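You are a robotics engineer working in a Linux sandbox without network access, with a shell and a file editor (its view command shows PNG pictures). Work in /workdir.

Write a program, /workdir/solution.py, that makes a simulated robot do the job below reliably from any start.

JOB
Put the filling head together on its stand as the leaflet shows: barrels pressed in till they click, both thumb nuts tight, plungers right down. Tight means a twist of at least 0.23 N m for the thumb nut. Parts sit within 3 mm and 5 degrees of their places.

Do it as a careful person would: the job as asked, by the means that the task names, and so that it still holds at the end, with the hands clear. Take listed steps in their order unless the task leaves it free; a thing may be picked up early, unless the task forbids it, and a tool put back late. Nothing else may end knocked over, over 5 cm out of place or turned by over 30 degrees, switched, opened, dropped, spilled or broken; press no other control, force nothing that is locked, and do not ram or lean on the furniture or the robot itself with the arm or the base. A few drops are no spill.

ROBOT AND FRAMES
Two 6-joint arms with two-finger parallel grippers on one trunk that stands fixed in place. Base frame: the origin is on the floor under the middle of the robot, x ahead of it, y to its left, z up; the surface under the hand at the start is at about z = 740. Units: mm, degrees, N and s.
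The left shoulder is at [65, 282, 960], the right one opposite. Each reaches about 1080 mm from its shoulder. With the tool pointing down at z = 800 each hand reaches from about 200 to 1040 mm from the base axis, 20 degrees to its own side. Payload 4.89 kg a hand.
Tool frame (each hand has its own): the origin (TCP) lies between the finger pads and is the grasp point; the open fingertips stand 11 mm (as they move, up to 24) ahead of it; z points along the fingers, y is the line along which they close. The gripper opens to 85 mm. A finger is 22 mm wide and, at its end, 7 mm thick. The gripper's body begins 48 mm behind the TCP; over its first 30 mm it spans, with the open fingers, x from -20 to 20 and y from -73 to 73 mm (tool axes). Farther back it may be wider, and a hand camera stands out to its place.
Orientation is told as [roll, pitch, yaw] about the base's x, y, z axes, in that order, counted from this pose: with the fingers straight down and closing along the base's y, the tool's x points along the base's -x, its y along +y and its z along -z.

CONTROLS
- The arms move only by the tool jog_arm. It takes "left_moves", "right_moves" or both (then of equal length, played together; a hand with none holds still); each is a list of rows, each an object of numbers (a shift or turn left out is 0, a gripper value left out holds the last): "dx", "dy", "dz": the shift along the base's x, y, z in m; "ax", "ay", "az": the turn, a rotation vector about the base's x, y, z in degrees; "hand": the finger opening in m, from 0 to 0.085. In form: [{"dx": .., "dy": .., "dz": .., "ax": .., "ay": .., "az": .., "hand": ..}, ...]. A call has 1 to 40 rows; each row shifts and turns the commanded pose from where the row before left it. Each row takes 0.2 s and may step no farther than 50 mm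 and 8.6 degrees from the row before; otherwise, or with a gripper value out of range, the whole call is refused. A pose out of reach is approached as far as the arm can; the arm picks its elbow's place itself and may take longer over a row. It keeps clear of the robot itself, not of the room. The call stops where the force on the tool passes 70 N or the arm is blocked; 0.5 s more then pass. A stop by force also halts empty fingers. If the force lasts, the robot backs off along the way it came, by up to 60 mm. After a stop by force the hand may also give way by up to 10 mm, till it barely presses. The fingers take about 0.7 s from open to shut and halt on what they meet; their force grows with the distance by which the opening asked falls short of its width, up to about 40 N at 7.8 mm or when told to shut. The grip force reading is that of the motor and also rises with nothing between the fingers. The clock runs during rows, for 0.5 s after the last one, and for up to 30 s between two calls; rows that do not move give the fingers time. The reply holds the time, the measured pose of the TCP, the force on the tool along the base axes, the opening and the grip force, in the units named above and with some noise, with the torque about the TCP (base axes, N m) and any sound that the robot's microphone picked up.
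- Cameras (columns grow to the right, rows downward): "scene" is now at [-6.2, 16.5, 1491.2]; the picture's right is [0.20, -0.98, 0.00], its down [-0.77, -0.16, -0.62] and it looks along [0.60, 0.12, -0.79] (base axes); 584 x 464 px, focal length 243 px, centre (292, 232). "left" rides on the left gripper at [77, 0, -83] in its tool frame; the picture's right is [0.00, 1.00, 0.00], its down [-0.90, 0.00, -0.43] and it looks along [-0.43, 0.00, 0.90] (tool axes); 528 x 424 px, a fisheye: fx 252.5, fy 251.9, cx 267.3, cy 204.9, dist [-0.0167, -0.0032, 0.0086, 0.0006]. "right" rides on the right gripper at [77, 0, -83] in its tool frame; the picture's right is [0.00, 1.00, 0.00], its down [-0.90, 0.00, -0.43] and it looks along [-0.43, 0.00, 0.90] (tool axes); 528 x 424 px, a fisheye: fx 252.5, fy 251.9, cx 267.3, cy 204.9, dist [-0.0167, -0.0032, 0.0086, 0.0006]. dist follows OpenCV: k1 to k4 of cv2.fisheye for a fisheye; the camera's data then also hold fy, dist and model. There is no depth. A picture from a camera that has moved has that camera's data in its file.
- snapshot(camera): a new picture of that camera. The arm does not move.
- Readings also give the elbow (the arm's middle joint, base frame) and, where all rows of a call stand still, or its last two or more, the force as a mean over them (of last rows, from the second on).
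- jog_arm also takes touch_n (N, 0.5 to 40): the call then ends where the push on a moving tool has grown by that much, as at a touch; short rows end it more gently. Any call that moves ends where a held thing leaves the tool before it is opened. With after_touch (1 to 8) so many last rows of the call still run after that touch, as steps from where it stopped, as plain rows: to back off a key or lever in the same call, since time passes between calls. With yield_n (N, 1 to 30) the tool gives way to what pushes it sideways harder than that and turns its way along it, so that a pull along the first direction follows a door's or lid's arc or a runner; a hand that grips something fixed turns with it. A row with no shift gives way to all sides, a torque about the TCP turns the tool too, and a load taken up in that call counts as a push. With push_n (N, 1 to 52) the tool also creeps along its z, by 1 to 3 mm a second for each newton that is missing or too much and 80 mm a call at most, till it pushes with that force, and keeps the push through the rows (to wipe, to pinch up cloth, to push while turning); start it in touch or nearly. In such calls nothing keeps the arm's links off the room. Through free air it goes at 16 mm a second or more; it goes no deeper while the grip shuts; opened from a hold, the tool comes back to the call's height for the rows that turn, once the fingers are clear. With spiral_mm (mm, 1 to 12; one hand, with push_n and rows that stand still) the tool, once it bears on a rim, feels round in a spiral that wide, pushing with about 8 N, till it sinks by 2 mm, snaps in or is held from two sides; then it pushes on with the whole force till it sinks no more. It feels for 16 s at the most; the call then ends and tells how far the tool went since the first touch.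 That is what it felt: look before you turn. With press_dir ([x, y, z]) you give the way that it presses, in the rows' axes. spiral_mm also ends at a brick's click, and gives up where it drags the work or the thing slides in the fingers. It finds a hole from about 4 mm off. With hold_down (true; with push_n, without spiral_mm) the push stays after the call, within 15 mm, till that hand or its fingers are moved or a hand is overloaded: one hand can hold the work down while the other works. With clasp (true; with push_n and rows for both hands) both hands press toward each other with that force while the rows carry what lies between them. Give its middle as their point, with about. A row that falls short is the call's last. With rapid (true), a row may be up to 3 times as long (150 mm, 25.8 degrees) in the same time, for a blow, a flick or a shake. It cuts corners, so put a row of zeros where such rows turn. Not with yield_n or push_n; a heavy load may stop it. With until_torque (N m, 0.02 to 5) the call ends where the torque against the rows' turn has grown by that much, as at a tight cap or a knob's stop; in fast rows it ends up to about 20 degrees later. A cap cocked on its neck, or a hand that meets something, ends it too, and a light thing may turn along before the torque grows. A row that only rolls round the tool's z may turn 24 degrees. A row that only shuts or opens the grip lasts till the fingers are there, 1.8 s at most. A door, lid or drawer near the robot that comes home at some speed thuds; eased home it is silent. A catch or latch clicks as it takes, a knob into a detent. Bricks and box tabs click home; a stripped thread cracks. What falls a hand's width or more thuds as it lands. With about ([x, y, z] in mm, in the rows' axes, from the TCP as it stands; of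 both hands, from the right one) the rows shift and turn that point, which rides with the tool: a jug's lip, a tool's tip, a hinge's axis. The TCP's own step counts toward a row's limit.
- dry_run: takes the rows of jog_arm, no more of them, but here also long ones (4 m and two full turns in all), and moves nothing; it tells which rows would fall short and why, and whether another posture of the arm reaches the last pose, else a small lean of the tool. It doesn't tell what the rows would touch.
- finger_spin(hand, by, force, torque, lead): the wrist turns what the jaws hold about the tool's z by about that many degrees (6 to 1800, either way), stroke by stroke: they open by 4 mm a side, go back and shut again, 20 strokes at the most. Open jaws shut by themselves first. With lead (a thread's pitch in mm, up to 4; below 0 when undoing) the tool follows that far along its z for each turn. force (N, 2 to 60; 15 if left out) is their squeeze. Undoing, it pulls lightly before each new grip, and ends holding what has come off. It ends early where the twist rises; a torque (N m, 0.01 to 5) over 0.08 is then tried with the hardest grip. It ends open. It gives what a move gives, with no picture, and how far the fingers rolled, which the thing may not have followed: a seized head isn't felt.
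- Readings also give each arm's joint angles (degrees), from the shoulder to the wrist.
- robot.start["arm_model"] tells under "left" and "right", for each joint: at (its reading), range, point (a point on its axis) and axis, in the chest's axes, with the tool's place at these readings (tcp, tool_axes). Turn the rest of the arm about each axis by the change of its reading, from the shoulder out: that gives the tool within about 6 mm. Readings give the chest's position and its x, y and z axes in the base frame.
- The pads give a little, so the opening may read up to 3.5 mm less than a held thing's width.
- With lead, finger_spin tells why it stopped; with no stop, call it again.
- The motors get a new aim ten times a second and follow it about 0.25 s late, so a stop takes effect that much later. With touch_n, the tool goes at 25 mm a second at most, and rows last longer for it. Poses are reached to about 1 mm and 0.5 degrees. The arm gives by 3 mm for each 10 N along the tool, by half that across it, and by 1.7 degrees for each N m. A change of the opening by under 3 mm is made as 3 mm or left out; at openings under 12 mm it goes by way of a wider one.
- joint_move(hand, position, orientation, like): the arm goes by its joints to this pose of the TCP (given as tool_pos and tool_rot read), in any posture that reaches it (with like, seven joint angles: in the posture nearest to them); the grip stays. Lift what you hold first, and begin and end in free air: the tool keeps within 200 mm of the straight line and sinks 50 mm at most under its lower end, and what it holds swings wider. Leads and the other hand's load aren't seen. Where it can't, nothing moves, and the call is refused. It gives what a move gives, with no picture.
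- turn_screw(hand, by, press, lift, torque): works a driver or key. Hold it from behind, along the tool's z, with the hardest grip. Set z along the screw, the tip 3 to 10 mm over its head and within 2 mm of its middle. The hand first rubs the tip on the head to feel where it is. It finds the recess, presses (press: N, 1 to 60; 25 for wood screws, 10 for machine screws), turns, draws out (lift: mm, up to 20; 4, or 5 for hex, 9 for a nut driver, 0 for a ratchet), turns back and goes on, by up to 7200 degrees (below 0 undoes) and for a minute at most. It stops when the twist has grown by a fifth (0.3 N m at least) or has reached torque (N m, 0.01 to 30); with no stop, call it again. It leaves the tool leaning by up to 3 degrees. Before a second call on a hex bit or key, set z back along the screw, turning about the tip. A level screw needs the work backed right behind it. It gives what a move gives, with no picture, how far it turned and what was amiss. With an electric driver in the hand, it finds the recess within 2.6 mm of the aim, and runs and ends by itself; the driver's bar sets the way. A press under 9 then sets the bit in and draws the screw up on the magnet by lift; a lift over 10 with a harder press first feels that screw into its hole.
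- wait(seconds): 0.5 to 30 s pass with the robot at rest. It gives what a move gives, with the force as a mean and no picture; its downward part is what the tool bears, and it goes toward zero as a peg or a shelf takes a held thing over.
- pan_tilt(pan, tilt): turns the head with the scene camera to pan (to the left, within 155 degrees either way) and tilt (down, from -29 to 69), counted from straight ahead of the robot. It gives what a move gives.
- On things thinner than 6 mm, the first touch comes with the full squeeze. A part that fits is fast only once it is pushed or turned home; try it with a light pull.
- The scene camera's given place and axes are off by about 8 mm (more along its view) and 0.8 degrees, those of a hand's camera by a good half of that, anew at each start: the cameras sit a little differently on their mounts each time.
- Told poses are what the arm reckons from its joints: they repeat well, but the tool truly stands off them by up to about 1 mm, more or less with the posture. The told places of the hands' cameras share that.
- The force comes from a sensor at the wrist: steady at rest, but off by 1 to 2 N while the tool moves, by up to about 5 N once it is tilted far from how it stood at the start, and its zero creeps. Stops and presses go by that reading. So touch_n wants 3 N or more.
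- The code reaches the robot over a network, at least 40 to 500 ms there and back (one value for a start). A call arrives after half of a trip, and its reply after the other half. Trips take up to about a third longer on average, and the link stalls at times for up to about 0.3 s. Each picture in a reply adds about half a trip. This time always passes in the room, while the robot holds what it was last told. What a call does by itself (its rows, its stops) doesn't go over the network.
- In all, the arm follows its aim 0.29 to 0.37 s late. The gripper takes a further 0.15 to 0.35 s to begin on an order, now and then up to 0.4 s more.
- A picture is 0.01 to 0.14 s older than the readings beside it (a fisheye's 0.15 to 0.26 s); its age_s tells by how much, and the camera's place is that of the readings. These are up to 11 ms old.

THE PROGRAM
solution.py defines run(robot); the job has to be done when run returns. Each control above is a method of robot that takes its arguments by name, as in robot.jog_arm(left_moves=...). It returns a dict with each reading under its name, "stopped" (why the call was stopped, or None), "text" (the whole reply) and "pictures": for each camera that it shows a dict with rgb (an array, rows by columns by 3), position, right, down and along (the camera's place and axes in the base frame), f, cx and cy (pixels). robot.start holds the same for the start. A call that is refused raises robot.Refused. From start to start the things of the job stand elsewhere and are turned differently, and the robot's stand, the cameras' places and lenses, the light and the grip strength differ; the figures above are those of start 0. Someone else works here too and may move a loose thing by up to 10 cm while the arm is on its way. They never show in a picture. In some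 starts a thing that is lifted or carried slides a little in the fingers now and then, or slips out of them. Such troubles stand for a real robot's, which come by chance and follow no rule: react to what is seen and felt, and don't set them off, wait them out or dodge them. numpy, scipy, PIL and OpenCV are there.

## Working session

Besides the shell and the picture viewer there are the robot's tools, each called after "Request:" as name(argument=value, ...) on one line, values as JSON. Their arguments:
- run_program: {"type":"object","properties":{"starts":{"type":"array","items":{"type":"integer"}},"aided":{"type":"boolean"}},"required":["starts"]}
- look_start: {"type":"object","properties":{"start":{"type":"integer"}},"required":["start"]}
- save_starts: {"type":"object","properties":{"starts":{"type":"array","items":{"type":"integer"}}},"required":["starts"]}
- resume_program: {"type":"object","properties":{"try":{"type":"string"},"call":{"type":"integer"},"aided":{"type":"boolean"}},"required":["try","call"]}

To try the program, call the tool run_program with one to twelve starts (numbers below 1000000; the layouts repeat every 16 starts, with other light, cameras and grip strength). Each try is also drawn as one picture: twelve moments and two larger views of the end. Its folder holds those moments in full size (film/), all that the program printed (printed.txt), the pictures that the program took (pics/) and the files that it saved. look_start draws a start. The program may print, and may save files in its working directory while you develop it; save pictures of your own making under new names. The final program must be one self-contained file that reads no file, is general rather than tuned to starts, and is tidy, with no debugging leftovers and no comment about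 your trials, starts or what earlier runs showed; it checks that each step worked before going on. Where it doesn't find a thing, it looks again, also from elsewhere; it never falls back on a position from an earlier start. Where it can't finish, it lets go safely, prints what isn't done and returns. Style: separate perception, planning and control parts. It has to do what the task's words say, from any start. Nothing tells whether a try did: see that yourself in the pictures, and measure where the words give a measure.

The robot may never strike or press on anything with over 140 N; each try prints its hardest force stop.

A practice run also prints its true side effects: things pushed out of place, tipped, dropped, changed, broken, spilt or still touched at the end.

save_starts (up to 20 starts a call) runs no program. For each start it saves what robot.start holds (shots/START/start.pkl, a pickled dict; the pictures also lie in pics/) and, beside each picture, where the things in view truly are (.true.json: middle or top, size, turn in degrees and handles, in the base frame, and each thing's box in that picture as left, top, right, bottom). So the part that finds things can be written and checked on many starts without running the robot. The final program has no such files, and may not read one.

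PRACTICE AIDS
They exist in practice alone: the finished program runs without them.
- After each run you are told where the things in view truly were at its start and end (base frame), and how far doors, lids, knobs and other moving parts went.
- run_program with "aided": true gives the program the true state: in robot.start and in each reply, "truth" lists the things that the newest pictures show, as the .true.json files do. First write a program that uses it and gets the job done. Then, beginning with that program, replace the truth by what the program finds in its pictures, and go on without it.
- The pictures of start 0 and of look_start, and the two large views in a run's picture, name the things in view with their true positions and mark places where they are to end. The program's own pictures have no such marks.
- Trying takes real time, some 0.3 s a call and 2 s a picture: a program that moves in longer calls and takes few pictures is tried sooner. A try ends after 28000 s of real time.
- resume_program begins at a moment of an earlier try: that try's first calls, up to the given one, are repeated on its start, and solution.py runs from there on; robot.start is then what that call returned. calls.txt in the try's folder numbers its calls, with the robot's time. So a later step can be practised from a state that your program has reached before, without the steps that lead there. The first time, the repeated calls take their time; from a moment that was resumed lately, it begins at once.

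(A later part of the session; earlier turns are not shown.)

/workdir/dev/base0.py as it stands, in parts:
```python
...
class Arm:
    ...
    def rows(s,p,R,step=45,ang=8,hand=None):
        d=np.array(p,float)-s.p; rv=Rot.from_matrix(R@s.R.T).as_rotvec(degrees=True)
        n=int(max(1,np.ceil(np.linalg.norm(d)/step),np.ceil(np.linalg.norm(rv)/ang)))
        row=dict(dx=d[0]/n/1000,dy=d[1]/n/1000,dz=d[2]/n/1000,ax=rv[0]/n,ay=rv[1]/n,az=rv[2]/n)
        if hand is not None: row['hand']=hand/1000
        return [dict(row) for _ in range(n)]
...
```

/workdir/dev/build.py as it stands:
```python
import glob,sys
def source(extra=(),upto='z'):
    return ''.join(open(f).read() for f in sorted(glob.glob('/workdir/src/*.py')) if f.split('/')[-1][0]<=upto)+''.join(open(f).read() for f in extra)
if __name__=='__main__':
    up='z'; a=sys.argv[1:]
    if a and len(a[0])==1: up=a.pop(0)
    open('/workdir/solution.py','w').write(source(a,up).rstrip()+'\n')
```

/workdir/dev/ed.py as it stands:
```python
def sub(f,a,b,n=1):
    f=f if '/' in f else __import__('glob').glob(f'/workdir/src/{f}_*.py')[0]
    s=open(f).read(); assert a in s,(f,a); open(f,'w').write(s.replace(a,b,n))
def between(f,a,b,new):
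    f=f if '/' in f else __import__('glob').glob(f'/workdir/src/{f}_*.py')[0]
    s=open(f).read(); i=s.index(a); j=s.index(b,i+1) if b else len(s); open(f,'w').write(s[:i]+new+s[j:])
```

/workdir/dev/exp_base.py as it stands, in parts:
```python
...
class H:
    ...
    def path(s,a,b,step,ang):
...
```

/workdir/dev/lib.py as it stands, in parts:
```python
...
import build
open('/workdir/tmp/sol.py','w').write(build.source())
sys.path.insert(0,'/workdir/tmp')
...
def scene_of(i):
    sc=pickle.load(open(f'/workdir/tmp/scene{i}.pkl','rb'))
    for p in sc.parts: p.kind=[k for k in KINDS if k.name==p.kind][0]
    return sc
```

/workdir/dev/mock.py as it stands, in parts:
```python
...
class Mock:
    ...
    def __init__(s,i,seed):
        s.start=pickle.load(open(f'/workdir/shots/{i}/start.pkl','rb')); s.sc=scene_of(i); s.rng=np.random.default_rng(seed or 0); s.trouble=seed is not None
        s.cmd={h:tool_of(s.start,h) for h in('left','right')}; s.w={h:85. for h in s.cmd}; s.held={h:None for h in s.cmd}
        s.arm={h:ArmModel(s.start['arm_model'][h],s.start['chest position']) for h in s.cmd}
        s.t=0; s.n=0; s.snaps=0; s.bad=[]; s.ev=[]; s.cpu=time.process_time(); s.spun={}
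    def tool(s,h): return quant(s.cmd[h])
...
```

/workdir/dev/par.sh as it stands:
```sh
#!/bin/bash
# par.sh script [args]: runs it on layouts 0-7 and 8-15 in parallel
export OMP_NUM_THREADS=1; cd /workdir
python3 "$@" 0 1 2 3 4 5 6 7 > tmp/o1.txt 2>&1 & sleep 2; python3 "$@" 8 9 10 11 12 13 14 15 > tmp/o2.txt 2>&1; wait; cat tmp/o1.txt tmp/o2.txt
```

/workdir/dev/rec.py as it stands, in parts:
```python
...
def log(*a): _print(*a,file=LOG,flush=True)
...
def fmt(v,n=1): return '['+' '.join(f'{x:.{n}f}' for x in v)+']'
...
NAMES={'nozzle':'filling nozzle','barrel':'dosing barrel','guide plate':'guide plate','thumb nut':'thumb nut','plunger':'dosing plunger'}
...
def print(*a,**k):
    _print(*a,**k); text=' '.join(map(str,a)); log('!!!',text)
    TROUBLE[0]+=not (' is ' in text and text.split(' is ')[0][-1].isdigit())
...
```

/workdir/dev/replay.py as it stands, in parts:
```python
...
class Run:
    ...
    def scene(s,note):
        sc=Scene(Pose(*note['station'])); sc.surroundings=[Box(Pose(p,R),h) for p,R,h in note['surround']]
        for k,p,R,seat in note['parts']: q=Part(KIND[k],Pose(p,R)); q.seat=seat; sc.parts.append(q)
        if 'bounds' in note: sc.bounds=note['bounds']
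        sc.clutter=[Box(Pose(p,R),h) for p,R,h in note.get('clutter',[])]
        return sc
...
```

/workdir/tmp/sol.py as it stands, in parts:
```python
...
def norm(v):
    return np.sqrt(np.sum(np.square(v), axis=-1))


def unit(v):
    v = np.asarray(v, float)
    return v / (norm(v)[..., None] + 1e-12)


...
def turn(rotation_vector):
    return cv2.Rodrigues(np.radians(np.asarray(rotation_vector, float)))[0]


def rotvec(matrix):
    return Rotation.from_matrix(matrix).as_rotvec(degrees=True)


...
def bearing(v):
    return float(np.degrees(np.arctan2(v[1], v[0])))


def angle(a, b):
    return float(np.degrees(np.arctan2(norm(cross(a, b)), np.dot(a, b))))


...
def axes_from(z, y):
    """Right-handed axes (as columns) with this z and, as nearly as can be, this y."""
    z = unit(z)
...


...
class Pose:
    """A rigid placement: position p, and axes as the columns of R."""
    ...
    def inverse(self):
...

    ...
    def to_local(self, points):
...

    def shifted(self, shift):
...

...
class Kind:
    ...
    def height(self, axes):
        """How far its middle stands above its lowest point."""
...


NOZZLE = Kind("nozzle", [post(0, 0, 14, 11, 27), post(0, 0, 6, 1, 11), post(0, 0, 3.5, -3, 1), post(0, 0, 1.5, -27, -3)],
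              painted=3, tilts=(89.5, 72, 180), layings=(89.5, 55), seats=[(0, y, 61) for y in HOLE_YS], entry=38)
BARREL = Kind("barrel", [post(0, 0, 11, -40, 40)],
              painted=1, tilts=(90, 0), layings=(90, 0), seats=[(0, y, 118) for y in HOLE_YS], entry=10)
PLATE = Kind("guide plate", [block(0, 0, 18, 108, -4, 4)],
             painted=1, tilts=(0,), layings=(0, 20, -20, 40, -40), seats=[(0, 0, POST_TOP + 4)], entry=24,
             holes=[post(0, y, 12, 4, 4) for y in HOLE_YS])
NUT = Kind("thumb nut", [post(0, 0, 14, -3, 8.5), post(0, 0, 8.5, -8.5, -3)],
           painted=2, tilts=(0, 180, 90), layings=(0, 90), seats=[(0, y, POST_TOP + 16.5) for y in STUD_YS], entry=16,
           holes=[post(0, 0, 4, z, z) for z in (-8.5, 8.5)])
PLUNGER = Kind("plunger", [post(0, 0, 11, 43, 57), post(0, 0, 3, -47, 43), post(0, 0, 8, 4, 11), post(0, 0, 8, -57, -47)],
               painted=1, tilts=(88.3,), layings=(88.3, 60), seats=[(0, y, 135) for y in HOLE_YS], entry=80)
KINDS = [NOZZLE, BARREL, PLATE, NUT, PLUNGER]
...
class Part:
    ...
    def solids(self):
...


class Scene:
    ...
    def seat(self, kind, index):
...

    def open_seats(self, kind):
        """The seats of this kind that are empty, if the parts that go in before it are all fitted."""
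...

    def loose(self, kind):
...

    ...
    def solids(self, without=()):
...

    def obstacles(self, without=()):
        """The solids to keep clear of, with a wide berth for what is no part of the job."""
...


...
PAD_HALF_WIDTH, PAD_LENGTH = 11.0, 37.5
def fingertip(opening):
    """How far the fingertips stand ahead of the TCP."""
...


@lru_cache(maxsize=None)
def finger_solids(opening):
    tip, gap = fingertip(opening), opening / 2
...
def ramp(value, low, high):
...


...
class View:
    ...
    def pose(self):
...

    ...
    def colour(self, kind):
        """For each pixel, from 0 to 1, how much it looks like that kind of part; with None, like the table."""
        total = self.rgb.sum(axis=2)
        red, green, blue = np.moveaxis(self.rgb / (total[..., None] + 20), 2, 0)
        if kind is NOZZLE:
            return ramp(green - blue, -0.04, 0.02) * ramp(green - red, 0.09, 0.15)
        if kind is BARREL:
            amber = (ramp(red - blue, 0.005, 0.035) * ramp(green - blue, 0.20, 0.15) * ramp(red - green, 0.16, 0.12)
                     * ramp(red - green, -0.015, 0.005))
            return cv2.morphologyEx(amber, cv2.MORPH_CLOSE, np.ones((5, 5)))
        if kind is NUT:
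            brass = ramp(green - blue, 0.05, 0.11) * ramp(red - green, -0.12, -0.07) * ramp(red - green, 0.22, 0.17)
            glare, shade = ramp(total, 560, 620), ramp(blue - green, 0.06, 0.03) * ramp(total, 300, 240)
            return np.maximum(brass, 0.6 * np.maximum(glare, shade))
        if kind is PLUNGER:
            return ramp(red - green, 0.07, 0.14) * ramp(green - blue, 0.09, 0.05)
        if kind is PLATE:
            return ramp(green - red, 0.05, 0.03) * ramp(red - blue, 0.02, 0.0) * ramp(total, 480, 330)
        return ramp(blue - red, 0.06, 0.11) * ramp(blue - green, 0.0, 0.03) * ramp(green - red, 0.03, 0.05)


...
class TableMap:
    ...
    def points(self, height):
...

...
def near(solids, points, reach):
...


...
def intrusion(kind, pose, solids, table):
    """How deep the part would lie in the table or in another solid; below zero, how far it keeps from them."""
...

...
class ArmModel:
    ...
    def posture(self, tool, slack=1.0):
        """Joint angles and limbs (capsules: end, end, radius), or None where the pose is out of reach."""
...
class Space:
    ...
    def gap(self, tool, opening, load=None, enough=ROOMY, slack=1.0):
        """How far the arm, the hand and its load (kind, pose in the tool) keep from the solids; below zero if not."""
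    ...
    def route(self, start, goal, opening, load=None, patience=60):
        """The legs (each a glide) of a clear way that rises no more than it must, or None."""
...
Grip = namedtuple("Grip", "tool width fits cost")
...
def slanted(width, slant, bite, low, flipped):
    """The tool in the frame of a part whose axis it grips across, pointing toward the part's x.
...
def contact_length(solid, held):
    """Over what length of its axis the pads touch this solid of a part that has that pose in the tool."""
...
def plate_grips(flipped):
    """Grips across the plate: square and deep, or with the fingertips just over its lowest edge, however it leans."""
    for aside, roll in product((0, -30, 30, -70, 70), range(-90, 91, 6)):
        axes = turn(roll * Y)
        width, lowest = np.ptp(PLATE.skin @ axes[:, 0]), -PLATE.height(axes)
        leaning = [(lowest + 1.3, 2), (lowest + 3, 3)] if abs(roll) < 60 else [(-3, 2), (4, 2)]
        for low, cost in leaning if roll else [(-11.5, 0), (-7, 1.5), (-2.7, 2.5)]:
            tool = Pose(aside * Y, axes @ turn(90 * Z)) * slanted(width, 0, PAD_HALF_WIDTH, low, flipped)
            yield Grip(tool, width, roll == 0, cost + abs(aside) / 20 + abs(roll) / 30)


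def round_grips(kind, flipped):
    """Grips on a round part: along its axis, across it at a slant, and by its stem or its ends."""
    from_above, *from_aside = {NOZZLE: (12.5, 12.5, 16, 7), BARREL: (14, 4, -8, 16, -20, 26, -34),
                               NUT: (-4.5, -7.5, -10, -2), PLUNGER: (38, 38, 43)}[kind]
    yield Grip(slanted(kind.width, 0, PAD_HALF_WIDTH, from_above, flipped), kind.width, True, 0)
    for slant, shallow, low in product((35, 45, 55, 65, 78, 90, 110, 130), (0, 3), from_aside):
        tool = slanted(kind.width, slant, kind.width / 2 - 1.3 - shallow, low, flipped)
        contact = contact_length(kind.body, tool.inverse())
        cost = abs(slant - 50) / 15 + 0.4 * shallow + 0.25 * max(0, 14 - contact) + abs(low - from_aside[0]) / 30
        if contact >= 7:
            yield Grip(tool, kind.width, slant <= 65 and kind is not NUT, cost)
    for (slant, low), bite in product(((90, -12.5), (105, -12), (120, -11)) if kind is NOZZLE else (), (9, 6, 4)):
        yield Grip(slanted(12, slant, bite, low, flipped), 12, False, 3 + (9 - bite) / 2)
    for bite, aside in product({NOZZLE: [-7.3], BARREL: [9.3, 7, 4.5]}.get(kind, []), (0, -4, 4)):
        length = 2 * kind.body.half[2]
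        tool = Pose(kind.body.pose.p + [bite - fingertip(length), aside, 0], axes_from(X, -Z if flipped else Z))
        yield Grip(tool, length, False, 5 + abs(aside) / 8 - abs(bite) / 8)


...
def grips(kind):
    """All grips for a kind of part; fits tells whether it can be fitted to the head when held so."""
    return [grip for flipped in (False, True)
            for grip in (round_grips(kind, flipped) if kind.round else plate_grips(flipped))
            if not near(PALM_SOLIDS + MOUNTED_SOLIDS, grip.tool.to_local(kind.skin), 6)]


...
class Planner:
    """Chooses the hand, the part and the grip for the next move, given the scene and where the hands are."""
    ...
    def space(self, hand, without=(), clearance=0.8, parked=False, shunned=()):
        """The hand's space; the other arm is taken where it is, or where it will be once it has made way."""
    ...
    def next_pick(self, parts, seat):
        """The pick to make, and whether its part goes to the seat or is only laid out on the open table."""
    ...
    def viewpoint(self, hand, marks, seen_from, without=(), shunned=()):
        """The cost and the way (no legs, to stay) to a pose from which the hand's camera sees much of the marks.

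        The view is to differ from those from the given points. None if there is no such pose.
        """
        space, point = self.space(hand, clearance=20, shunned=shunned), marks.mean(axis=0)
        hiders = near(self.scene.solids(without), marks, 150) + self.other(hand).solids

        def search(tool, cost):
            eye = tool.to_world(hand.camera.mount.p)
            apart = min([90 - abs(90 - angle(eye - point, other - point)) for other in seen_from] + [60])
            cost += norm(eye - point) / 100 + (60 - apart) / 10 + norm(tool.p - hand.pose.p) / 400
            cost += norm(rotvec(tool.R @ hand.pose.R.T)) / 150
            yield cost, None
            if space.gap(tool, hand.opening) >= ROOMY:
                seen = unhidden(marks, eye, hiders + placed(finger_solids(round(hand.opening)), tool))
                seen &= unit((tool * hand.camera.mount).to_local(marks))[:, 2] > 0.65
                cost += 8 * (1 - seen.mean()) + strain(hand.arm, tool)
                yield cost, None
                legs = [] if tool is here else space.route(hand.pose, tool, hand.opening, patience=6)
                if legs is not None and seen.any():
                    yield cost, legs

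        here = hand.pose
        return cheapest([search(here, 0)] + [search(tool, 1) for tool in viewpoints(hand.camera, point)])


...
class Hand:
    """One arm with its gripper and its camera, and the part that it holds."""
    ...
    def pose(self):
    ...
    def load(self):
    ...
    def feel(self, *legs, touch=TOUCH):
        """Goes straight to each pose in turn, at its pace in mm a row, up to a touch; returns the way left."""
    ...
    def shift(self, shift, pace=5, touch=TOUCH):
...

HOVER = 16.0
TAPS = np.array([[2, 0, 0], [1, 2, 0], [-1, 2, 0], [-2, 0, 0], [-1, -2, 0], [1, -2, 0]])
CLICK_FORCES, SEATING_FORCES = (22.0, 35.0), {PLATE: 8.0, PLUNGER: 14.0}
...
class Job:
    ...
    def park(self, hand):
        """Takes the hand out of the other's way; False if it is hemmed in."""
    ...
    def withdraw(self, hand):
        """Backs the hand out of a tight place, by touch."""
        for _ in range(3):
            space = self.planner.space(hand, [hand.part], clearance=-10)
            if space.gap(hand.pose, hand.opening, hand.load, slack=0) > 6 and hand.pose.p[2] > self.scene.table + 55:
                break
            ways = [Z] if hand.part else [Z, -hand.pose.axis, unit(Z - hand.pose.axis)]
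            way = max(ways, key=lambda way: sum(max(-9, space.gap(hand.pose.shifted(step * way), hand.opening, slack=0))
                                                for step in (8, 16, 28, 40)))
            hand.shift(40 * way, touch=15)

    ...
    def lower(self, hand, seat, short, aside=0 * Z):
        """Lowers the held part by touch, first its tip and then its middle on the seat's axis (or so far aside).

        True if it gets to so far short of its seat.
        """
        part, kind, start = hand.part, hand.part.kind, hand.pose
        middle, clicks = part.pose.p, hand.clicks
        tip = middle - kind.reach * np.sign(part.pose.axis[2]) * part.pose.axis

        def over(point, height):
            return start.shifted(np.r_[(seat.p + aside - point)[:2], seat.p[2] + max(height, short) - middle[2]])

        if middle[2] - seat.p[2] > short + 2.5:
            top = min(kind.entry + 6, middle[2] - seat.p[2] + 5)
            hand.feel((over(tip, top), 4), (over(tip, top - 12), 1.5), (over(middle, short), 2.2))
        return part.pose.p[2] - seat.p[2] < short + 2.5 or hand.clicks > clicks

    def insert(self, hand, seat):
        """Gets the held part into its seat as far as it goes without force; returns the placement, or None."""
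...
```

```bash
cd /workdir; cat > tmp/e1.py <<'E'
from ed import *
sub('m','''        space, point = self.space(hand, clearance=20, shunned=shunned), marks.mean(axis=0)
        hiders = near(self.scene.solids(without), marks, 150) + self.other(hand).solids
''','''        space, point = self.space(hand, clearance=20, shunned=shunned), marks.mean(axis=0)
        other = self.other(hand)
        hiders = near(self.scene.solids(without), marks, 150) + other.solids
''')
sub('m','''            apart = min([90 - abs(90 - angle(eye - point, other - point)) for other in seen_from] + [60])
            cost += norm(eye - point) / 100 + (60 - apart) / 10 + norm(tool.p - hand.pose.p) / 400
            cost += norm(rotvec(tool.R @ hand.pose.R.T)) / 150
''','''            apart = min([90 - abs(90 - angle(eye - point, earlier - point)) for earlier in seen_from] + [60])
            glare, crossing = max(0, 32 - angle(eye - point, Z)), max(0, 60 - hand.sign * (eye - other.pose.p)[1])
            cost += norm(eye - point) / 100 + (60 - apart) / 10 + glare / 8 + crossing / 60
            cost += norm(tool.p - hand.pose.p) / 400 + norm(rotvec(tool.R @ hand.pose.R.T)) / 150
''')
sub('m','''                if legs is not None and seen.any():
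''','''                if legs is not None and seen.any() and space.route(tool, hand.park, hand.opening, patience=6):
''')
sub('m','''        The view is to differ from those from the given points. None if there is no such pose.
''','''        The view is to differ from those from the given points, and the hand must have a way out again.
        None if there is no such pose.
''')
sub('c','''            return ramp(green - blue, -0.04, 0.02) * ramp(green - red, 0.09, 0.15)
''','''            pale = ramp(green - np.maximum(red, blue), 0.03, 0.05)
            return np.maximum(ramp(green - blue, -0.04, 0.02) * ramp(green - red, 0.09, 0.15), pale)
''')
sub('o','''            ways = [Z] if hand.part else [Z, -hand.pose.axis, unit(Z - hand.pose.axis)]
            way = max(ways, key=lambda way: sum(max(-9, space.gap(hand.pose.shifted(step * way), hand.opening, slack=0))
                                                for step in (8, 16, 28, 40)))
''','''            home = unit(hand.park.p - hand.pose.p)
            ways = [Z] if hand.part else [Z, -hand.pose.axis, unit(Z - hand.pose.axis), home]
            ways = [way for way in ways if hand.arm.posture(hand.pose.shifted(40 * way), slack=0.5)] or [home]
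            way = max(ways, key=lambda way: sum(max(-9, space.gap(hand.pose.shifted(step * way), hand.opening, slack=0))
                                                for step in (8, 16, 28, 40)))
''')
sub('o','''        if middle[2] - seat.p[2] > short + 2.5:
            top = min(kind.entry + 6, middle[2] - seat.p[2] + 5)
            hand.feel((over(tip, top), 4), (over(tip, top - 12), 1.5), (over(middle, short), 2.2))
        return part.pose.p[2] - seat.p[2] < short + 2.5 or hand.clicks > clicks
''','''        def there():
            return part.pose.p[2] - seat.p[2] < short + 2.5 or hand.clicks > clicks

        if not there():
            top = min(kind.entry + 6, middle[2] - seat.p[2] + 5)
            hand.feel((over(tip, top), 4), (over(tip, top - 12), 1.5), (over(middle, short), 2.2))
        if not there() and part.pose.p[2] - seat.p[2] < CHAMFERS:
            hand.shift((seat.p[2] + short - 1 - part.pose.p[2]) * Z, 1.2, CENTRING_FORCE)
        return there()
''')
sub('o','''        True if it gets to so far short of its seat.
''','''        Close to the seat it pushes more firmly, for the chamfers to centre it. True if it gets to so far short of it.
''')
sub('o','''HOVER = 16.0
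''','''HOVER, CHAMFERS, CENTRING_FORCE = 16.0, 17.0, 12.0
''')
E
PYTHONPATH=dev python3 tmp/e1.py
cat > dev/t_grip.py <<'E'
"""which random resting poses have no pick: python3 dev/t_grip.py kindindex n"""
from lib import *
k=KINDS[int(sys.argv[1])]; N=int(sys.argv[2]); rng=np.random.default_rng(int(sys.argv[3]) if len(sys.argv)>3 else 0)
class R:
    def __init__(s,i): s.start=pickle.load(open(f'/workdir/shots/{i}/start.pkl','rb'))
def staged(i,k):
    sc=scene_of(i)
    for kk in KINDS[:KINDS.index(k)]:
        for n,p in enumerate(sc.loose(kk)): p.pose=sc.seat(kk,n); p.seat=n
    return sc
bad=0
for n in range(N):
    i=n%16; sc=staged(i,k); r=R(i); rd=dict(r.start); hands=[Hand(r,h,rd) for h in('left','right')]; P=Planner(sc,hands); part=sc.loose(k)[0]
    while True:
        tilt=rng.choice(k.tilts if k.round else [0,0,0,90]); Rm=turn(rng.uniform(0,360)*Z)@turn(tilt*Y)
        l=np.array([rng.uniform(-170,130),rng.uniform(-300,300),k.height(Rm)]); pose=sc.station*Pose(l,Rm)
        if -12<intrusion(k,pose,sc.obstacles([part]),0)<-.3: break
    part.pose=pose; t=time.process_time(); r=P.next_pick([part],sc.seat(k,0)); t=time.process_time()-t
    if not r or r[0].part is not part:
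        bad+=not r; print(k.name,'lay',i,l.round(),'tilt',tilt,'yaw',round(bearing(Rm[:,1] if k is PLATE else Rm[:,2])),'gap %.1f'%-intrusion(k,pose,sc.obstacles([part]),0),r and 'neighbour',f'{t:.0f}s',flush=True)
print(k.name,'none',bad,'of',N)
E
export OMP_NUM_THREADS=1; (for k in 0 2 3; do timeout 280 python3 dev/t_grip.py $k 40; done) > tmp/g0.txt 2>&1 & (for k in 1 4; do timeout 280 python3 dev/t_grip.py $k 40; done) > tmp/g1.txt 2>&1; wait; cat tmp/g0.txt tmp/g1.txt
```

```text
nozzle lay 5 [ 107. -140.   27.] tilt 180.0 yaw -71 gap 9.4 None 0s
nozzle lay 5 [67. 64. 27.] tilt 180.0 yaw -131 gap 7.7 neighbour 1s
nozzle lay 6 [ 113. -143.   27.] tilt 180.0 yaw -45 gap 5.5 None 0s
nozzle lay 10 [  47. -212.   27.] tilt 180.0 yaw -146 gap 4.7 neighbour 1s
nozzle none 2 of 40
guide plate lay 4 [ 109. -156.    4.] tilt 0 yaw 94 gap 7.8 None 0s
guide plate lay 3 [76. -3.  4.] tilt 0 yaw -91 gap 11.1 None 0s
guide plate lay 5 [-132.  216.    4.] tilt 0 yaw 80 gap 2.9 None 0s
guide plate lay 2 [ 112. -212.    4.] tilt 0 yaw -100 gap 4.9 None 0s
guide plate none 4 of 40
thumb nut lay 5 [ 107. -140.   14.] tilt 90 yaw -71 gap 11.3 None 0s
thumb nut lay 6 [ 109. -276.    9.] tilt 180 yaw 159 gap 8.1 None 0s
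thumb nut lay 7 [57.  8. 14.] tilt 90 yaw 6 gap 3.2 None 0s
thumb nut lay 10 [ 113. -224.    8.] tilt 180 yaw -107 gap 4.3 None 0s
thumb nut lay 11 [-115.  228.   14.] tilt 90 yaw 114 gap 5.2 None 0s
thumb nut lay 12 [  44. -200.    9.] tilt 180 yaw -119 gap 2.5 neighbour 0s
thumb nut lay 13 [125.  43.   9.] tilt 180 yaw 32 gap 7.5 None 0s
thumb nut lay 3 [-61. -50.  14.] tilt 90 yaw 81 gap 2.0 None 0s
thumb nut lay 5 [ 44. 130.  14.] tilt 90 yaw 4 gap 4.7 None 0s
thumb nut lay 9 [ 111. -243.   14.] tilt 90 yaw 73 gap 7.6 None 0s
thumb nut lay 11 [ -31. -128.   14.] tilt 90 yaw -173 gap 2.5 neighbour 0s
thumb nut lay 14 [67. 64. 14.] tilt 90 yaw -131 gap 6.1 None 0s
thumb nut lay 4 [  47. -212.   14.] tilt 90 yaw -146 gap 5.8 neighbour 0s
thumb nut lay 6 [108. -50.   8.] tilt 180 yaw 101 gap 10.1 None 0s
thumb nut none 11 of 40
Traceback (most recent call last):
  File "/workdir/dev/t_grip.py", line 2, in <module>
    from lib import *
  File "/workdir/dev/lib.py", line 8, in <module>
    np.set_printoptions(precision=2,suppress=True,linewidth=170)
    ^^
NameError: name 'np' is not defined
plunger lay 2 [  93. -265.    9.] tilt 88.3 yaw 86 gap 9.9 None 0s
plunger lay 3 [113. -81.   9.] tilt 88.3 yaw 72 gap 4.5 None 0s
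plunger lay 5 [-136.  137.    9.] tilt 88.3 yaw -24 gap 8.9 None 0s
plunger lay 7 [  84. -213.    9.] tilt 88.3 yaw -146 gap 4.9 neighbour 0s
plunger lay 9 [ -54. -262.    9.] tilt 88.3 yaw 64 gap 12.0 neighbour 1s
plunger lay 0 [122. 103.   9.] tilt 88.3 yaw 70 gap 9.7 None 0s
plunger lay 1 [  83. -251.    9.] tilt 88.3 yaw 154 gap 0.4 neighbour 0s
plunger lay 4 [  43. -161.    9.] tilt 88.3 yaw 136 gap 0.7 None 0s
plunger lay 6 [-35. 226.   9.] tilt 88.3 yaw -70 gap 0.4 None 0s
plunger lay 7 [-144.  142.    9.] tilt 88.3 yaw 54 gap 5.2 None 0s
plunger lay 2 [-35. 181.   9.] tilt 88.3 yaw -106 gap 4.9 None 0s
plunger lay 3 [83. 46.  9.] tilt 88.3 yaw -114 gap 4.3 None 0s
plunger lay 4 [  86. -192.    9.] tilt 88.3 yaw -170 gap 0.3 neighbour 0s
plunger none 9 of 40
```

```bash
cd /workdir; cat > tmp/e2.py <<'E'
from ed import *
between('m','def round_grips(kind, flipped):','@lru_cache(maxsize=None)\ndef grips','''def body_grips(kind, flipped):
    """Grips on the body of a round part: along its axis, and across it at a slant."""
    from_above, *from_aside = {NOZZLE: (12.5, 12.5, 16, 7), BARREL: (14, 4, -8, 16, -20, 26, -34),
                               NUT: (-4.5, -7.5, -10, -2), PLUNGER: (38, 38, 43)}[kind]
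    yield Grip(slanted(kind.width, 0, PAD_HALF_WIDTH, from_above, flipped), kind.width, True, 0)
    for slant, shallow, low in product((35, 45, 55, 65, 78, 90, 110, 130), (0, 3), from_aside):
        tool = slanted(kind.width, slant, kind.width / 2 - 1.3 - shallow, low, flipped)
        contact = contact_length(kind.body, tool.inverse())
        cost = abs(slant - 50) / 15 + 0.4 * shallow + 0.25 * max(0, 14 - contact) + abs(low - from_aside[0]) / 30
        if contact >= 7:
            yield Grip(tool, kind.width, slant <= 65 and kind is not NUT, cost)


def fetching_grips(kind, flipped):
    """Grips that only serve to get a round part out of a tight place: by its thin places, from below, by its ends."""
    thin = {NOZZLE: [(12, 90, -12.5), (12, 105, -12), (12, 120, -11)],
            PLUNGER: [(16, 90, -7), (16, 60, 0), (16, 120, -6), (16, 90, -67), (16, 60, -60), (16, 120, -63)]}
    for (width, slant, low), bite in product(thin.get(kind, []), (9, 6, 4)):
        yield Grip(slanted(width, slant, bite, low, flipped), width, False, 3 + (9 - bite) / 2)
    for low, aside in product({NOZZLE: (25, 18), NUT: (7, 2)}.get(kind, []), (0, 6)):
        yield Grip(slanted(kind.width, 180, PAD_HALF_WIDTH + aside, low, flipped), kind.width, False, 5 + aside / 4)
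    low, high, *bites = {NOZZLE: (11, 27, -7.3), BARREL: (-40, 40, 9.3, 7, 4.5), NUT: (-8.5, 8.5, 9, 2), PLUNGER: (0, 0)}[kind]
    for bite, aside in product(bites, (0, -4, 4)):
        tool = Pose([bite - fingertip(high - low), aside, (low + high) / 2], axes_from(X, -Z if flipped else Z))
        yield Grip(tool, high - low, False, 5 + abs(aside) / 8 - abs(bite) / 8)


''')
sub('m','''    return [grip for flipped in (False, True)
            for grip in (round_grips(kind, flipped) if kind.round else plate_grips(flipped))
''','''    return [grip for flipped in (False, True)
            for grip in ([*body_grips(kind, flipped), *fetching_grips(kind, flipped)] if kind.round else plate_grips(flipped))
''')
sub('m','product((0, -30, 30, -70, 70), range','product((0, -30, 30, -70, 70, -100, 100), range')
sub('m','yield Grip(tool, width, roll == 0, cost','yield Grip(tool, width, roll == 0 and abs(aside) < 50, cost')
sub('b','layings=(89.5, 55)','layings=(89.5, 55, 180)')
sub('b','layings=(0, 90), seats=[(0, y, POST','layings=(0, 90, 180), seats=[(0, y, POST')
E
PYTHONPATH=dev python3 tmp/e2.py
sed -i "s#^open('/workdir/tmp/sol.py','w').write(build.source())#open(f'/workdir/tmp/sol{os.getpid()}.tmp','w').write(build.source()); os.replace(f'/workdir/tmp/sol{os.getpid()}.tmp','/workdir/tmp/sol.py')#" dev/lib.py
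export OMP_NUM_THREADS=1; (for k in 0 2 3; do timeout 280 python3 dev/t_grip.py $k 40; done) > tmp/g0.txt 2>&1 & (for k in 1 4; do timeout 280 python3 dev/t_grip.py $k 40; done) > tmp/g1.txt 2>&1; wait; cat tmp/g0.txt tmp/g1.txt | grep -v neighbour; python3 - <<'E'
import sys; sys.path.insert(0,'/workdir/dev')
from lib import *
for i in range(16):
    sc=scene_of(i); print(i,[ (sc.station.to_local(s.pose.p).round().tolist()[:2], round(bearing(s.pose.R[:,1]))) for s in sc.surroundings[1::2]], sc.bounds.ravel(), len(sc.clutter))
E
```

```text
nozzle lay 5 [ 107. -140.   27.] tilt 180.0 yaw -71 gap 9.4 None 0s
nozzle lay 6 [ 113. -143.   27.] tilt 180.0 yaw -45 gap 5.5 None 0s
nozzle none 2 of 40
guide plate lay 3 [76. -3.  4.] tilt 0 yaw -91 gap 11.1 None 0s
guide plate lay 2 [ 112. -212.    4.] tilt 0 yaw -100 gap 4.9 None 0s
guide plate none 2 of 40
thumb nut lay 5 [ 107. -140.   14.] tilt 90 yaw -71 gap 11.3 None 0s
thumb nut lay 7 [57.  8. 14.] tilt 90 yaw 6 gap 3.2 None 0s
thumb nut lay 10 [ 113. -224.    8.] tilt 180 yaw -107 gap 4.3 None 0s
thumb nut lay 13 [125.  43.   9.] tilt 180 yaw 32 gap 7.5 None 0s
thumb nut lay 9 [ 111. -243.   14.] tilt 90 yaw 73 gap 7.6 None 0s
thumb nut lay 6 [108. -50.   8.] tilt 180 yaw 101 gap 10.1 None 0s
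thumb nut none 6 of 40
barrel none 0 of 40
plunger lay 2 [  93. -265.    9.] tilt 88.3 yaw 86 gap 9.9 None 0s
plunger lay 4 [  43. -161.    9.] tilt 88.3 yaw 136 gap 0.7 None 0s
plunger none 2 of 40
0 [([210.0, -38.0], 88), ([188.0, -606.0], 90)] [-424. -900.  376.  608.] 5
1 [([208.0, -30.0], 88), ([189.0, -605.0], 90)] [-424. -900.  376.  608.] 5
2 [([111.0, -109.0], 89), ([189.0, -604.0], 90)] [-424. -900.  372.  604.] 6
3 [([200.0, -22.0], 93), ([189.0, -604.0], 90)] [-424. -900.  376.  604.] 4
4 [([200.0, -96.0], 91), ([189.0, -607.0], 90)] [-424. -900.  372.  604.] 5
5 [([190.0, -20.0], 89), ([189.0, -605.0], 90)] [-424. -900.  376.  604.] 7
6 [([190.0, -84.0], 90), ([189.0, -605.0], 90)] [-424. -900.  376.  604.] 6
7 [([205.0, -20.0], 94), ([188.0, -607.0], 90)] [-424. -900.  376.  604.] 5
8 [([180.0, -33.0], 97), ([190.0, -605.0], 90)] [-424. -900.  376.  604.] 6
9 [([136.0, -124.0], 83), ([189.0, -604.0], 90)] [-424. -900.  376.  604.] 6
10 [([188.0, -79.0], 90), ([189.0, -606.0], 90)] [-424. -900.  376.  608.] 5
11 [([178.0, -43.0], 93), ([189.0, -607.0], 90)] [-424. -900.  372.  604.] 4
12 [([207.0, 26.0], 90), ([190.0, -611.0], 90)] [-424. -900.  372.  608.] 5
13 [([206.0, 6.0], 92), ([189.0, -606.0], 90)] [-424. -900.  376.  608.] 6
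14 [([211.0, 45.0], 91), ([189.0, -606.0], 90)] [-424. -900.  368.  604.] 5
15 [([203.0, -58.0], 93), ([189.0, -605.0], 90)] [-424. -900.  372.  604.] 4
```

```bash
cd /workdir; cat > dev/drop.py <<'E'


# ---- development: drops on purpose, to practise the recovery
LIMIT.update(clock=2700,real=5600,trouble=50); DROPS={}; DICE=[None]
_jog=Hand.jog
def jog(s,rows,**opt):
    if DICE[0] is None: DICE[0]=np.random.default_rng(int(abs(s.robot.start['left_tool_pos'][0]*977+s.robot.start['pictures']['left']['position'][0]*1e3+time.time())))
    if s.part and not opt and len(rows)>7:
        key=s.part.kind,len(CUR[0].scene.open_seats(s.part.kind)); n=DROPS.get(key,0)
        if DICE[0].random()<({NOZZLE:.45,BARREL:.45,PLATE:1,NUT:.7,PLUNGER:.6}[key[0]] if n==0 else .5 if n==1 and key[0] is PLATE else 0):
            DROPS[key]=n+1; k=int(DICE[0].integers(0,min(len(rows),34)-3)); rows=[dict(r) for r in rows[:k+4]]; rows[k]['hand']=min(.085,(s.width+7)/1000)
            log('DROP',s.part.kind.name,k); rows+=[{'hand':0.0},{}]
    return _jog(s,rows,**opt)
Hand.jog=jog
_fa=Job.find_again
def find_again(s,part):
    _fa(s,part)
    log('TRUTH',[(fmt(s.scene.station.to_local(np.array(t['centre'])),0),t['tilt']) for t in TRUTH[0] if t['name']==NAMES[part.kind.name]])
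Job.find_again=find_again
E
export OMP_NUM_THREADS=1; cat dev/parbg.sh; (timeout 280 python3 dev/mock.py plain 3 4 > tmp/g0.txt 2>&1 & timeout 280 python3 dev/mock.py trouble2 5 > tmp/g1.txt 2>&1; wait); cat tmp/g0.txt tmp/g1.txt; python3 dev/build.py dev/rec.py dev/drop.py; python3 -c "import solution"
```

```text
#!/bin/bash
# parbg.sh script args : like par.sh, for use in long jobs
/workdir/dev/par.sh "$@" | cut -c1-700
3: ok t1026 calls259 snaps86 lay3 single0/12 slowest3 real51   
4: ok t1022 calls263 snaps86 lay3 single0/12 slowest2 real41   
5: ok t1040 calls271 snaps90 lay3 single0/12 slowest3 real53 ['drop barr0', 'slide barr']  
```

```bash
cd /workdir; export OMP_NUM_THREADS=1; nohup sh -c 'for m in trouble3 trouble4; do python3 dev/mock.py $m 0 1 2 3 4 5 6 7 8 9 10 11 12 13 14 15 | cut -c1-600; done' > tmp/mock3.txt 2>&1 &
echo started
```

```text
started
```

Request:
run_program(starts=[1,2,21], aided=true)

```text
start 1: the program ran to its end; ended at 1408 s after 461 calls; force stops 0; side effects: none; picture: runs/013_start1/film.png
truly, at the start (base frame, mm): filling nozzle middle [717.0, 156.0, 754.0], turned -160.0 degrees; dosing plunger middle [634.0, -156.0, 803.0], turned -90.0 degrees; filling nozzle middle [622.0, 177.0, 751.0], turned 40.0 degrees; dosing plunger middle [634.0, -200.0, 803.0], turned -90.0 degrees; filling nozzle middle [432.0, 219.0, 754.0], turned 89.0 degrees; dosing plunger middle [634.0, -244.0, 803.0], turned -90.0 degrees; guide plate middle [504.0, 15.0, 760.0], turned -90.0 degrees; dosing barrel middle [680.0, 279.0, 752.0], turned -31.0 degrees; dosing barrel middle [689.0, 212.0, 751.0], turned 42.0 degrees; dosing barrel middle [717.0, 99.0, 751.0], turned 82.0 degrees; thumb nut middle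 [546.0, -165.0, 748.0], turned -55.0 degrees; thumb nut middle [425.0, -168.0, 748.0], turned 41.0 degrees; battery cell middle [629.0, -398.0, 778.0], turned -90.0 degrees; battery cell middle [629.0, -442.0, 778.0], turned -90.0 degrees; cell cover middle [539.0, -420.0, 748.0], turned -90.0 degrees; leaflet middle [877.0, -16.0, 873.0], turned -91.0 degrees
truly, at the end (base frame, mm): filling nozzle middle [624.0, -27.0, 801.0], turned -165.0 degrees; dosing plunger middle [634.0, -156.0, 803.0], turned -90.0 degrees; filling nozzle middle [624.0, 15.0, 801.0], turned -149.0 degrees; dosing plunger middle [634.0, -200.0, 803.0], turned -90.0 degrees; filling nozzle middle [624.0, 57.0, 801.0], turned 164.0 degrees; dosing plunger middle [634.0, -244.0, 803.0], turned -90.0 degrees; guide plate middle [504.0, 15.0, 760.0], turned -90.0 degrees; dosing barrel middle [765.0, 85.0, 751.0], turned -1.0 degrees; dosing barrel middle [624.0, 15.0, 858.0], turned 150.0 degrees; dosing barrel middle [624.0, -27.0, 858.0], turned 30.0 degrees; thumb nut middle [546.0, -165.0, 748.0], turned -55.0 degrees; thumb nut middle [425.0, -168.0, 748.0], turned 41.0 degrees; cell cover middle [539.0, -420.0, 748.0], turned -90.0 degrees; vaporiser body middle [569.0, -590.0, 778.0], turned -90.0 degrees; battery cell middle [629.0, -442.0, 778.0], turned -90.0 degrees; battery cell middle [629.0, -398.0, 778.0], turned -90.0 degrees
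Mishap: the nozzle slipped out of the left hand.
Nozzle 1 is set into the shelf.
Mishap: the nozzle slipped out of the left hand.
Nozzle 2 is set into the shelf.
The fingers didn't get a good hold of the nozzle; looking again.
Mishap: the nozzle slipped out of the left hand.
Nozzle 3 is set into the shelf.
Mishap: the barrel slipped out of the left hand.
Barrel 1 is pressed in till it clicked.
No barrel can be gripped as it lies; looking again.
Mishap: the left arm didn't get where it was sent: out of reach.
No barrel can be gripped as it lies; looking again.
No barrel can be gripped as it lies; looking again.
No barrel can be gripped as it lies; looking again.
Barrel 2 is pressed in till it clicked.
No barrel can be gripped as it lies; looking again.
No barrel can be gripped as it lies; looking again.
No barrel can be gripped as it lies; looking again.
No barrel can be gripped as it lies; looking again.
No barrel can be gripped as it lies; looking again.
No barrel can be gripped as it lies; looking again.
No barrel can be gripped as it lies; looking again.
No barrel can be gripped as it lies; looking again.
No barrel can be gripped as it lies; looking again.
No barrel can be gripped as it lies; looking again.
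No barrel can be gripped as it lies; looking again.
No barrel can be gripped as it lies; looking again.
No barrel can be gripped as it lies; looking again.
No barrel can be gripped as it lies; looking again.
Not done: barrel 3, guide plate 1, thumb nut 1, thumb nut 2, plunger 1, plunger 2, plunger 3.

start 2: the program ran to its end; ended at 1467 s after 415 calls; force stops 0; side effects: none; picture: runs/013_start2/film.png
truly, at the start (base frame, mm): filling nozzle middle [534.0, 107.0, 754.0], turned 71.0 degrees; dosing plunger middle [734.0, -156.0, 803.0], turned -90.0 degrees; filling nozzle middle [651.0, 106.0, 754.0], turned 101.0 degrees; dosing plunger middle [734.0, -200.0, 803.0], turned -90.0 degrees; filling nozzle middle [465.0, -66.0, 754.0], turned 31.0 degrees; dosing plunger middle [734.0, -244.0, 803.0], turned -90.0 degrees; guide plate middle [604.0, 15.0, 760.0], turned -90.0 degrees; dosing barrel middle [730.0, 314.0, 754.0], turned 130.0 degrees; dosing barrel middle [878.0, 270.0, 751.0], turned -29.0 degrees; dosing barrel middle [691.0, 195.0, 751.0], turned -11.0 degrees; thumb nut middle [654.0, -213.0, 748.0], turned 122.0 degrees; thumb nut middle [515.0, -316.0, 748.0], turned -122.0 degrees; cell cover middle [639.0, -420.0, 748.0], turned -90.0 degrees; battery cell middle [729.0, -398.0, 778.0], turned -90.0 degrees; battery cell middle [729.0, -442.0, 778.0], turned -90.0 degrees
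truly, at the end (base frame, mm): filling nozzle middle [724.0, 15.0, 801.0], turned 168.0 degrees; dosing plunger middle [734.0, -156.0, 803.0], turned -90.0 degrees; filling nozzle middle [724.0, 57.0, 801.0], turned -89.0 degrees; dosing plunger middle [734.0, -200.0, 803.0], turned -90.0 degrees; filling nozzle middle [724.0, -27.0, 801.0], turned 116.0 degrees; dosing plunger middle [734.0, -244.0, 803.0], turned -90.0 degrees; guide plate middle [622.0, -99.0, 753.0], turned 69.0 degrees; dosing barrel middle [724.0, -27.0, 858.0], turned -178.0 degrees; dosing barrel middle [724.0, 15.0, 858.0], turned 170.0 degrees; dosing barrel middle [724.0, 57.0, 858.0], turned -61.0 degrees; thumb nut middle [654.0, -213.0, 748.0], turned 122.0 degrees; thumb nut middle [515.0, -316.0, 748.0], turned -122.0 degrees
Nozzle 1 is set into the shelf.
Nozzle 2 is set into the shelf.
Mishap: the nozzle slipped out of the left hand.
The nozzle met a rim; lifting it again.
Nozzle 3 is set into the shelf.
Barrel 1 is pressed in till it clicked.
Mishap: the barrel slipped out of the left hand.
Barrel 2 is pressed in till it clicked.
Mishap: the barrel slipped out of the left hand.
Barrel 3 is pressed in till it clicked.
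Mishap: the guide plate slipped out of the left hand.
Mishap: the guide plate slipped out of the left hand.
The fingers didn't get a good hold of the guide plate; looking again.
No guide plate can be gripped as it lies; looking again.
No guide plate can be gripped as it lies; looking again.
No guide plate is to be found.
Not done: guide plate 1, thumb nut 1, thumb nut 2, plunger 1, plunger 2, plunger 3.

start 21: the program ran to its end; ended at 2331 s after 604 calls; force stops 0; side effects: none; picture: runs/013_start21/film.png
truly, at the start (base frame, mm): filling nozzle middle [768.0, 134.0, 750.0], turned 57.0 degrees; dosing plunger middle [684.0, -206.0, 803.0], turned -90.0 degrees; filling nozzle middle [449.0, 174.0, 754.0], turned -171.0 degrees; dosing plunger middle [684.0, -250.0, 803.0], turned -90.0 degrees; filling nozzle middle [746.0, 194.0, 754.0], turned 68.0 degrees; dosing plunger middle [684.0, -294.0, 803.0], turned -90.0 degrees; guide plate middle [554.0, -35.0, 760.0], turned -90.0 degrees; dosing barrel middle [894.0, 224.0, 751.0], turned -50.0 degrees; dosing barrel middle [650.0, 157.0, 751.0], turned -2.0 degrees; dosing barrel middle [753.0, 106.0, 751.0], turned 51.0 degrees; thumb nut middle [570.0, -187.0, 748.0], turned 164.0 degrees; thumb nut middle [426.0, -197.0, 748.0], turned 175.0 degrees
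truly, at the end (base frame, mm): filling nozzle middle [674.0, 8.0, 801.0], turned 114.0 degrees; dosing plunger middle [684.0, -206.0, 803.0], turned -90.0 degrees; filling nozzle middle [674.0, -34.0, 801.0], turned 166.0 degrees; dosing plunger middle [684.0, -250.0, 803.0], turned -90.0 degrees; filling nozzle middle [674.0, -77.0, 801.0], turned -90.0 degrees; dosing plunger middle [684.0, -294.0, 803.0], turned -90.0 degrees; guide plate middle [399.0, 217.0, 744.0], turned -30.0 degrees; dosing barrel middle [674.0, -34.0, 858.0], turned 180.0 degrees; dosing barrel middle [674.0, -77.0, 858.0], turned -162.0 degrees; dosing barrel middle [674.0, 8.0, 858.0], turned 23.0 degrees; thumb nut middle [570.0, -187.0, 748.0], turned 164.0 degrees; thumb nut middle [426.0, -197.0, 748.0], turned 175.0 degrees; cell cover middle [589.0, -470.0, 748.0], turned -90.0 degrees
Nozzle 1 is set into the shelf.
Mishap: the nozzle slipped out of the left hand.
Nozzle 2 is set into the shelf.
Mishap: the nozzle slipped out of the left hand.
Nozzle 3 is set into the shelf.
Mishap: the barrel slipped out of the left hand.
Barrel 1 is pressed in till it clicked.
Mishap: the barrel slipped out of the left hand.
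Barrel 2 is pressed in till it clicked.
Barrel 3 is pressed in till it clicked.
Mishap: the guide plate slipped out of the right hand.
Mishap: the guide plate slipped out of the right hand.
The guide plate isn't where it was; looking for it.
The guide plate isn't where it was; looking for it.
The guide plate isn't where it was; looking for it.
The guide plate met a rim; lifting it again.
The guide plate met a rim; lifting it again.
The guide plate isn't where it was; looking for it.
The guide plate isn't where it was; looking for it.
Mishap: the guide plate slipped out of the left hand.
No guide plate can be gripped as it lies; looking again.
No guide plate can be gripped as it lies; looking again.
Not done: guide plate 1, thumb nut 1, thumb nut 2, plunger 1, plunger 2, plunger 3.
```

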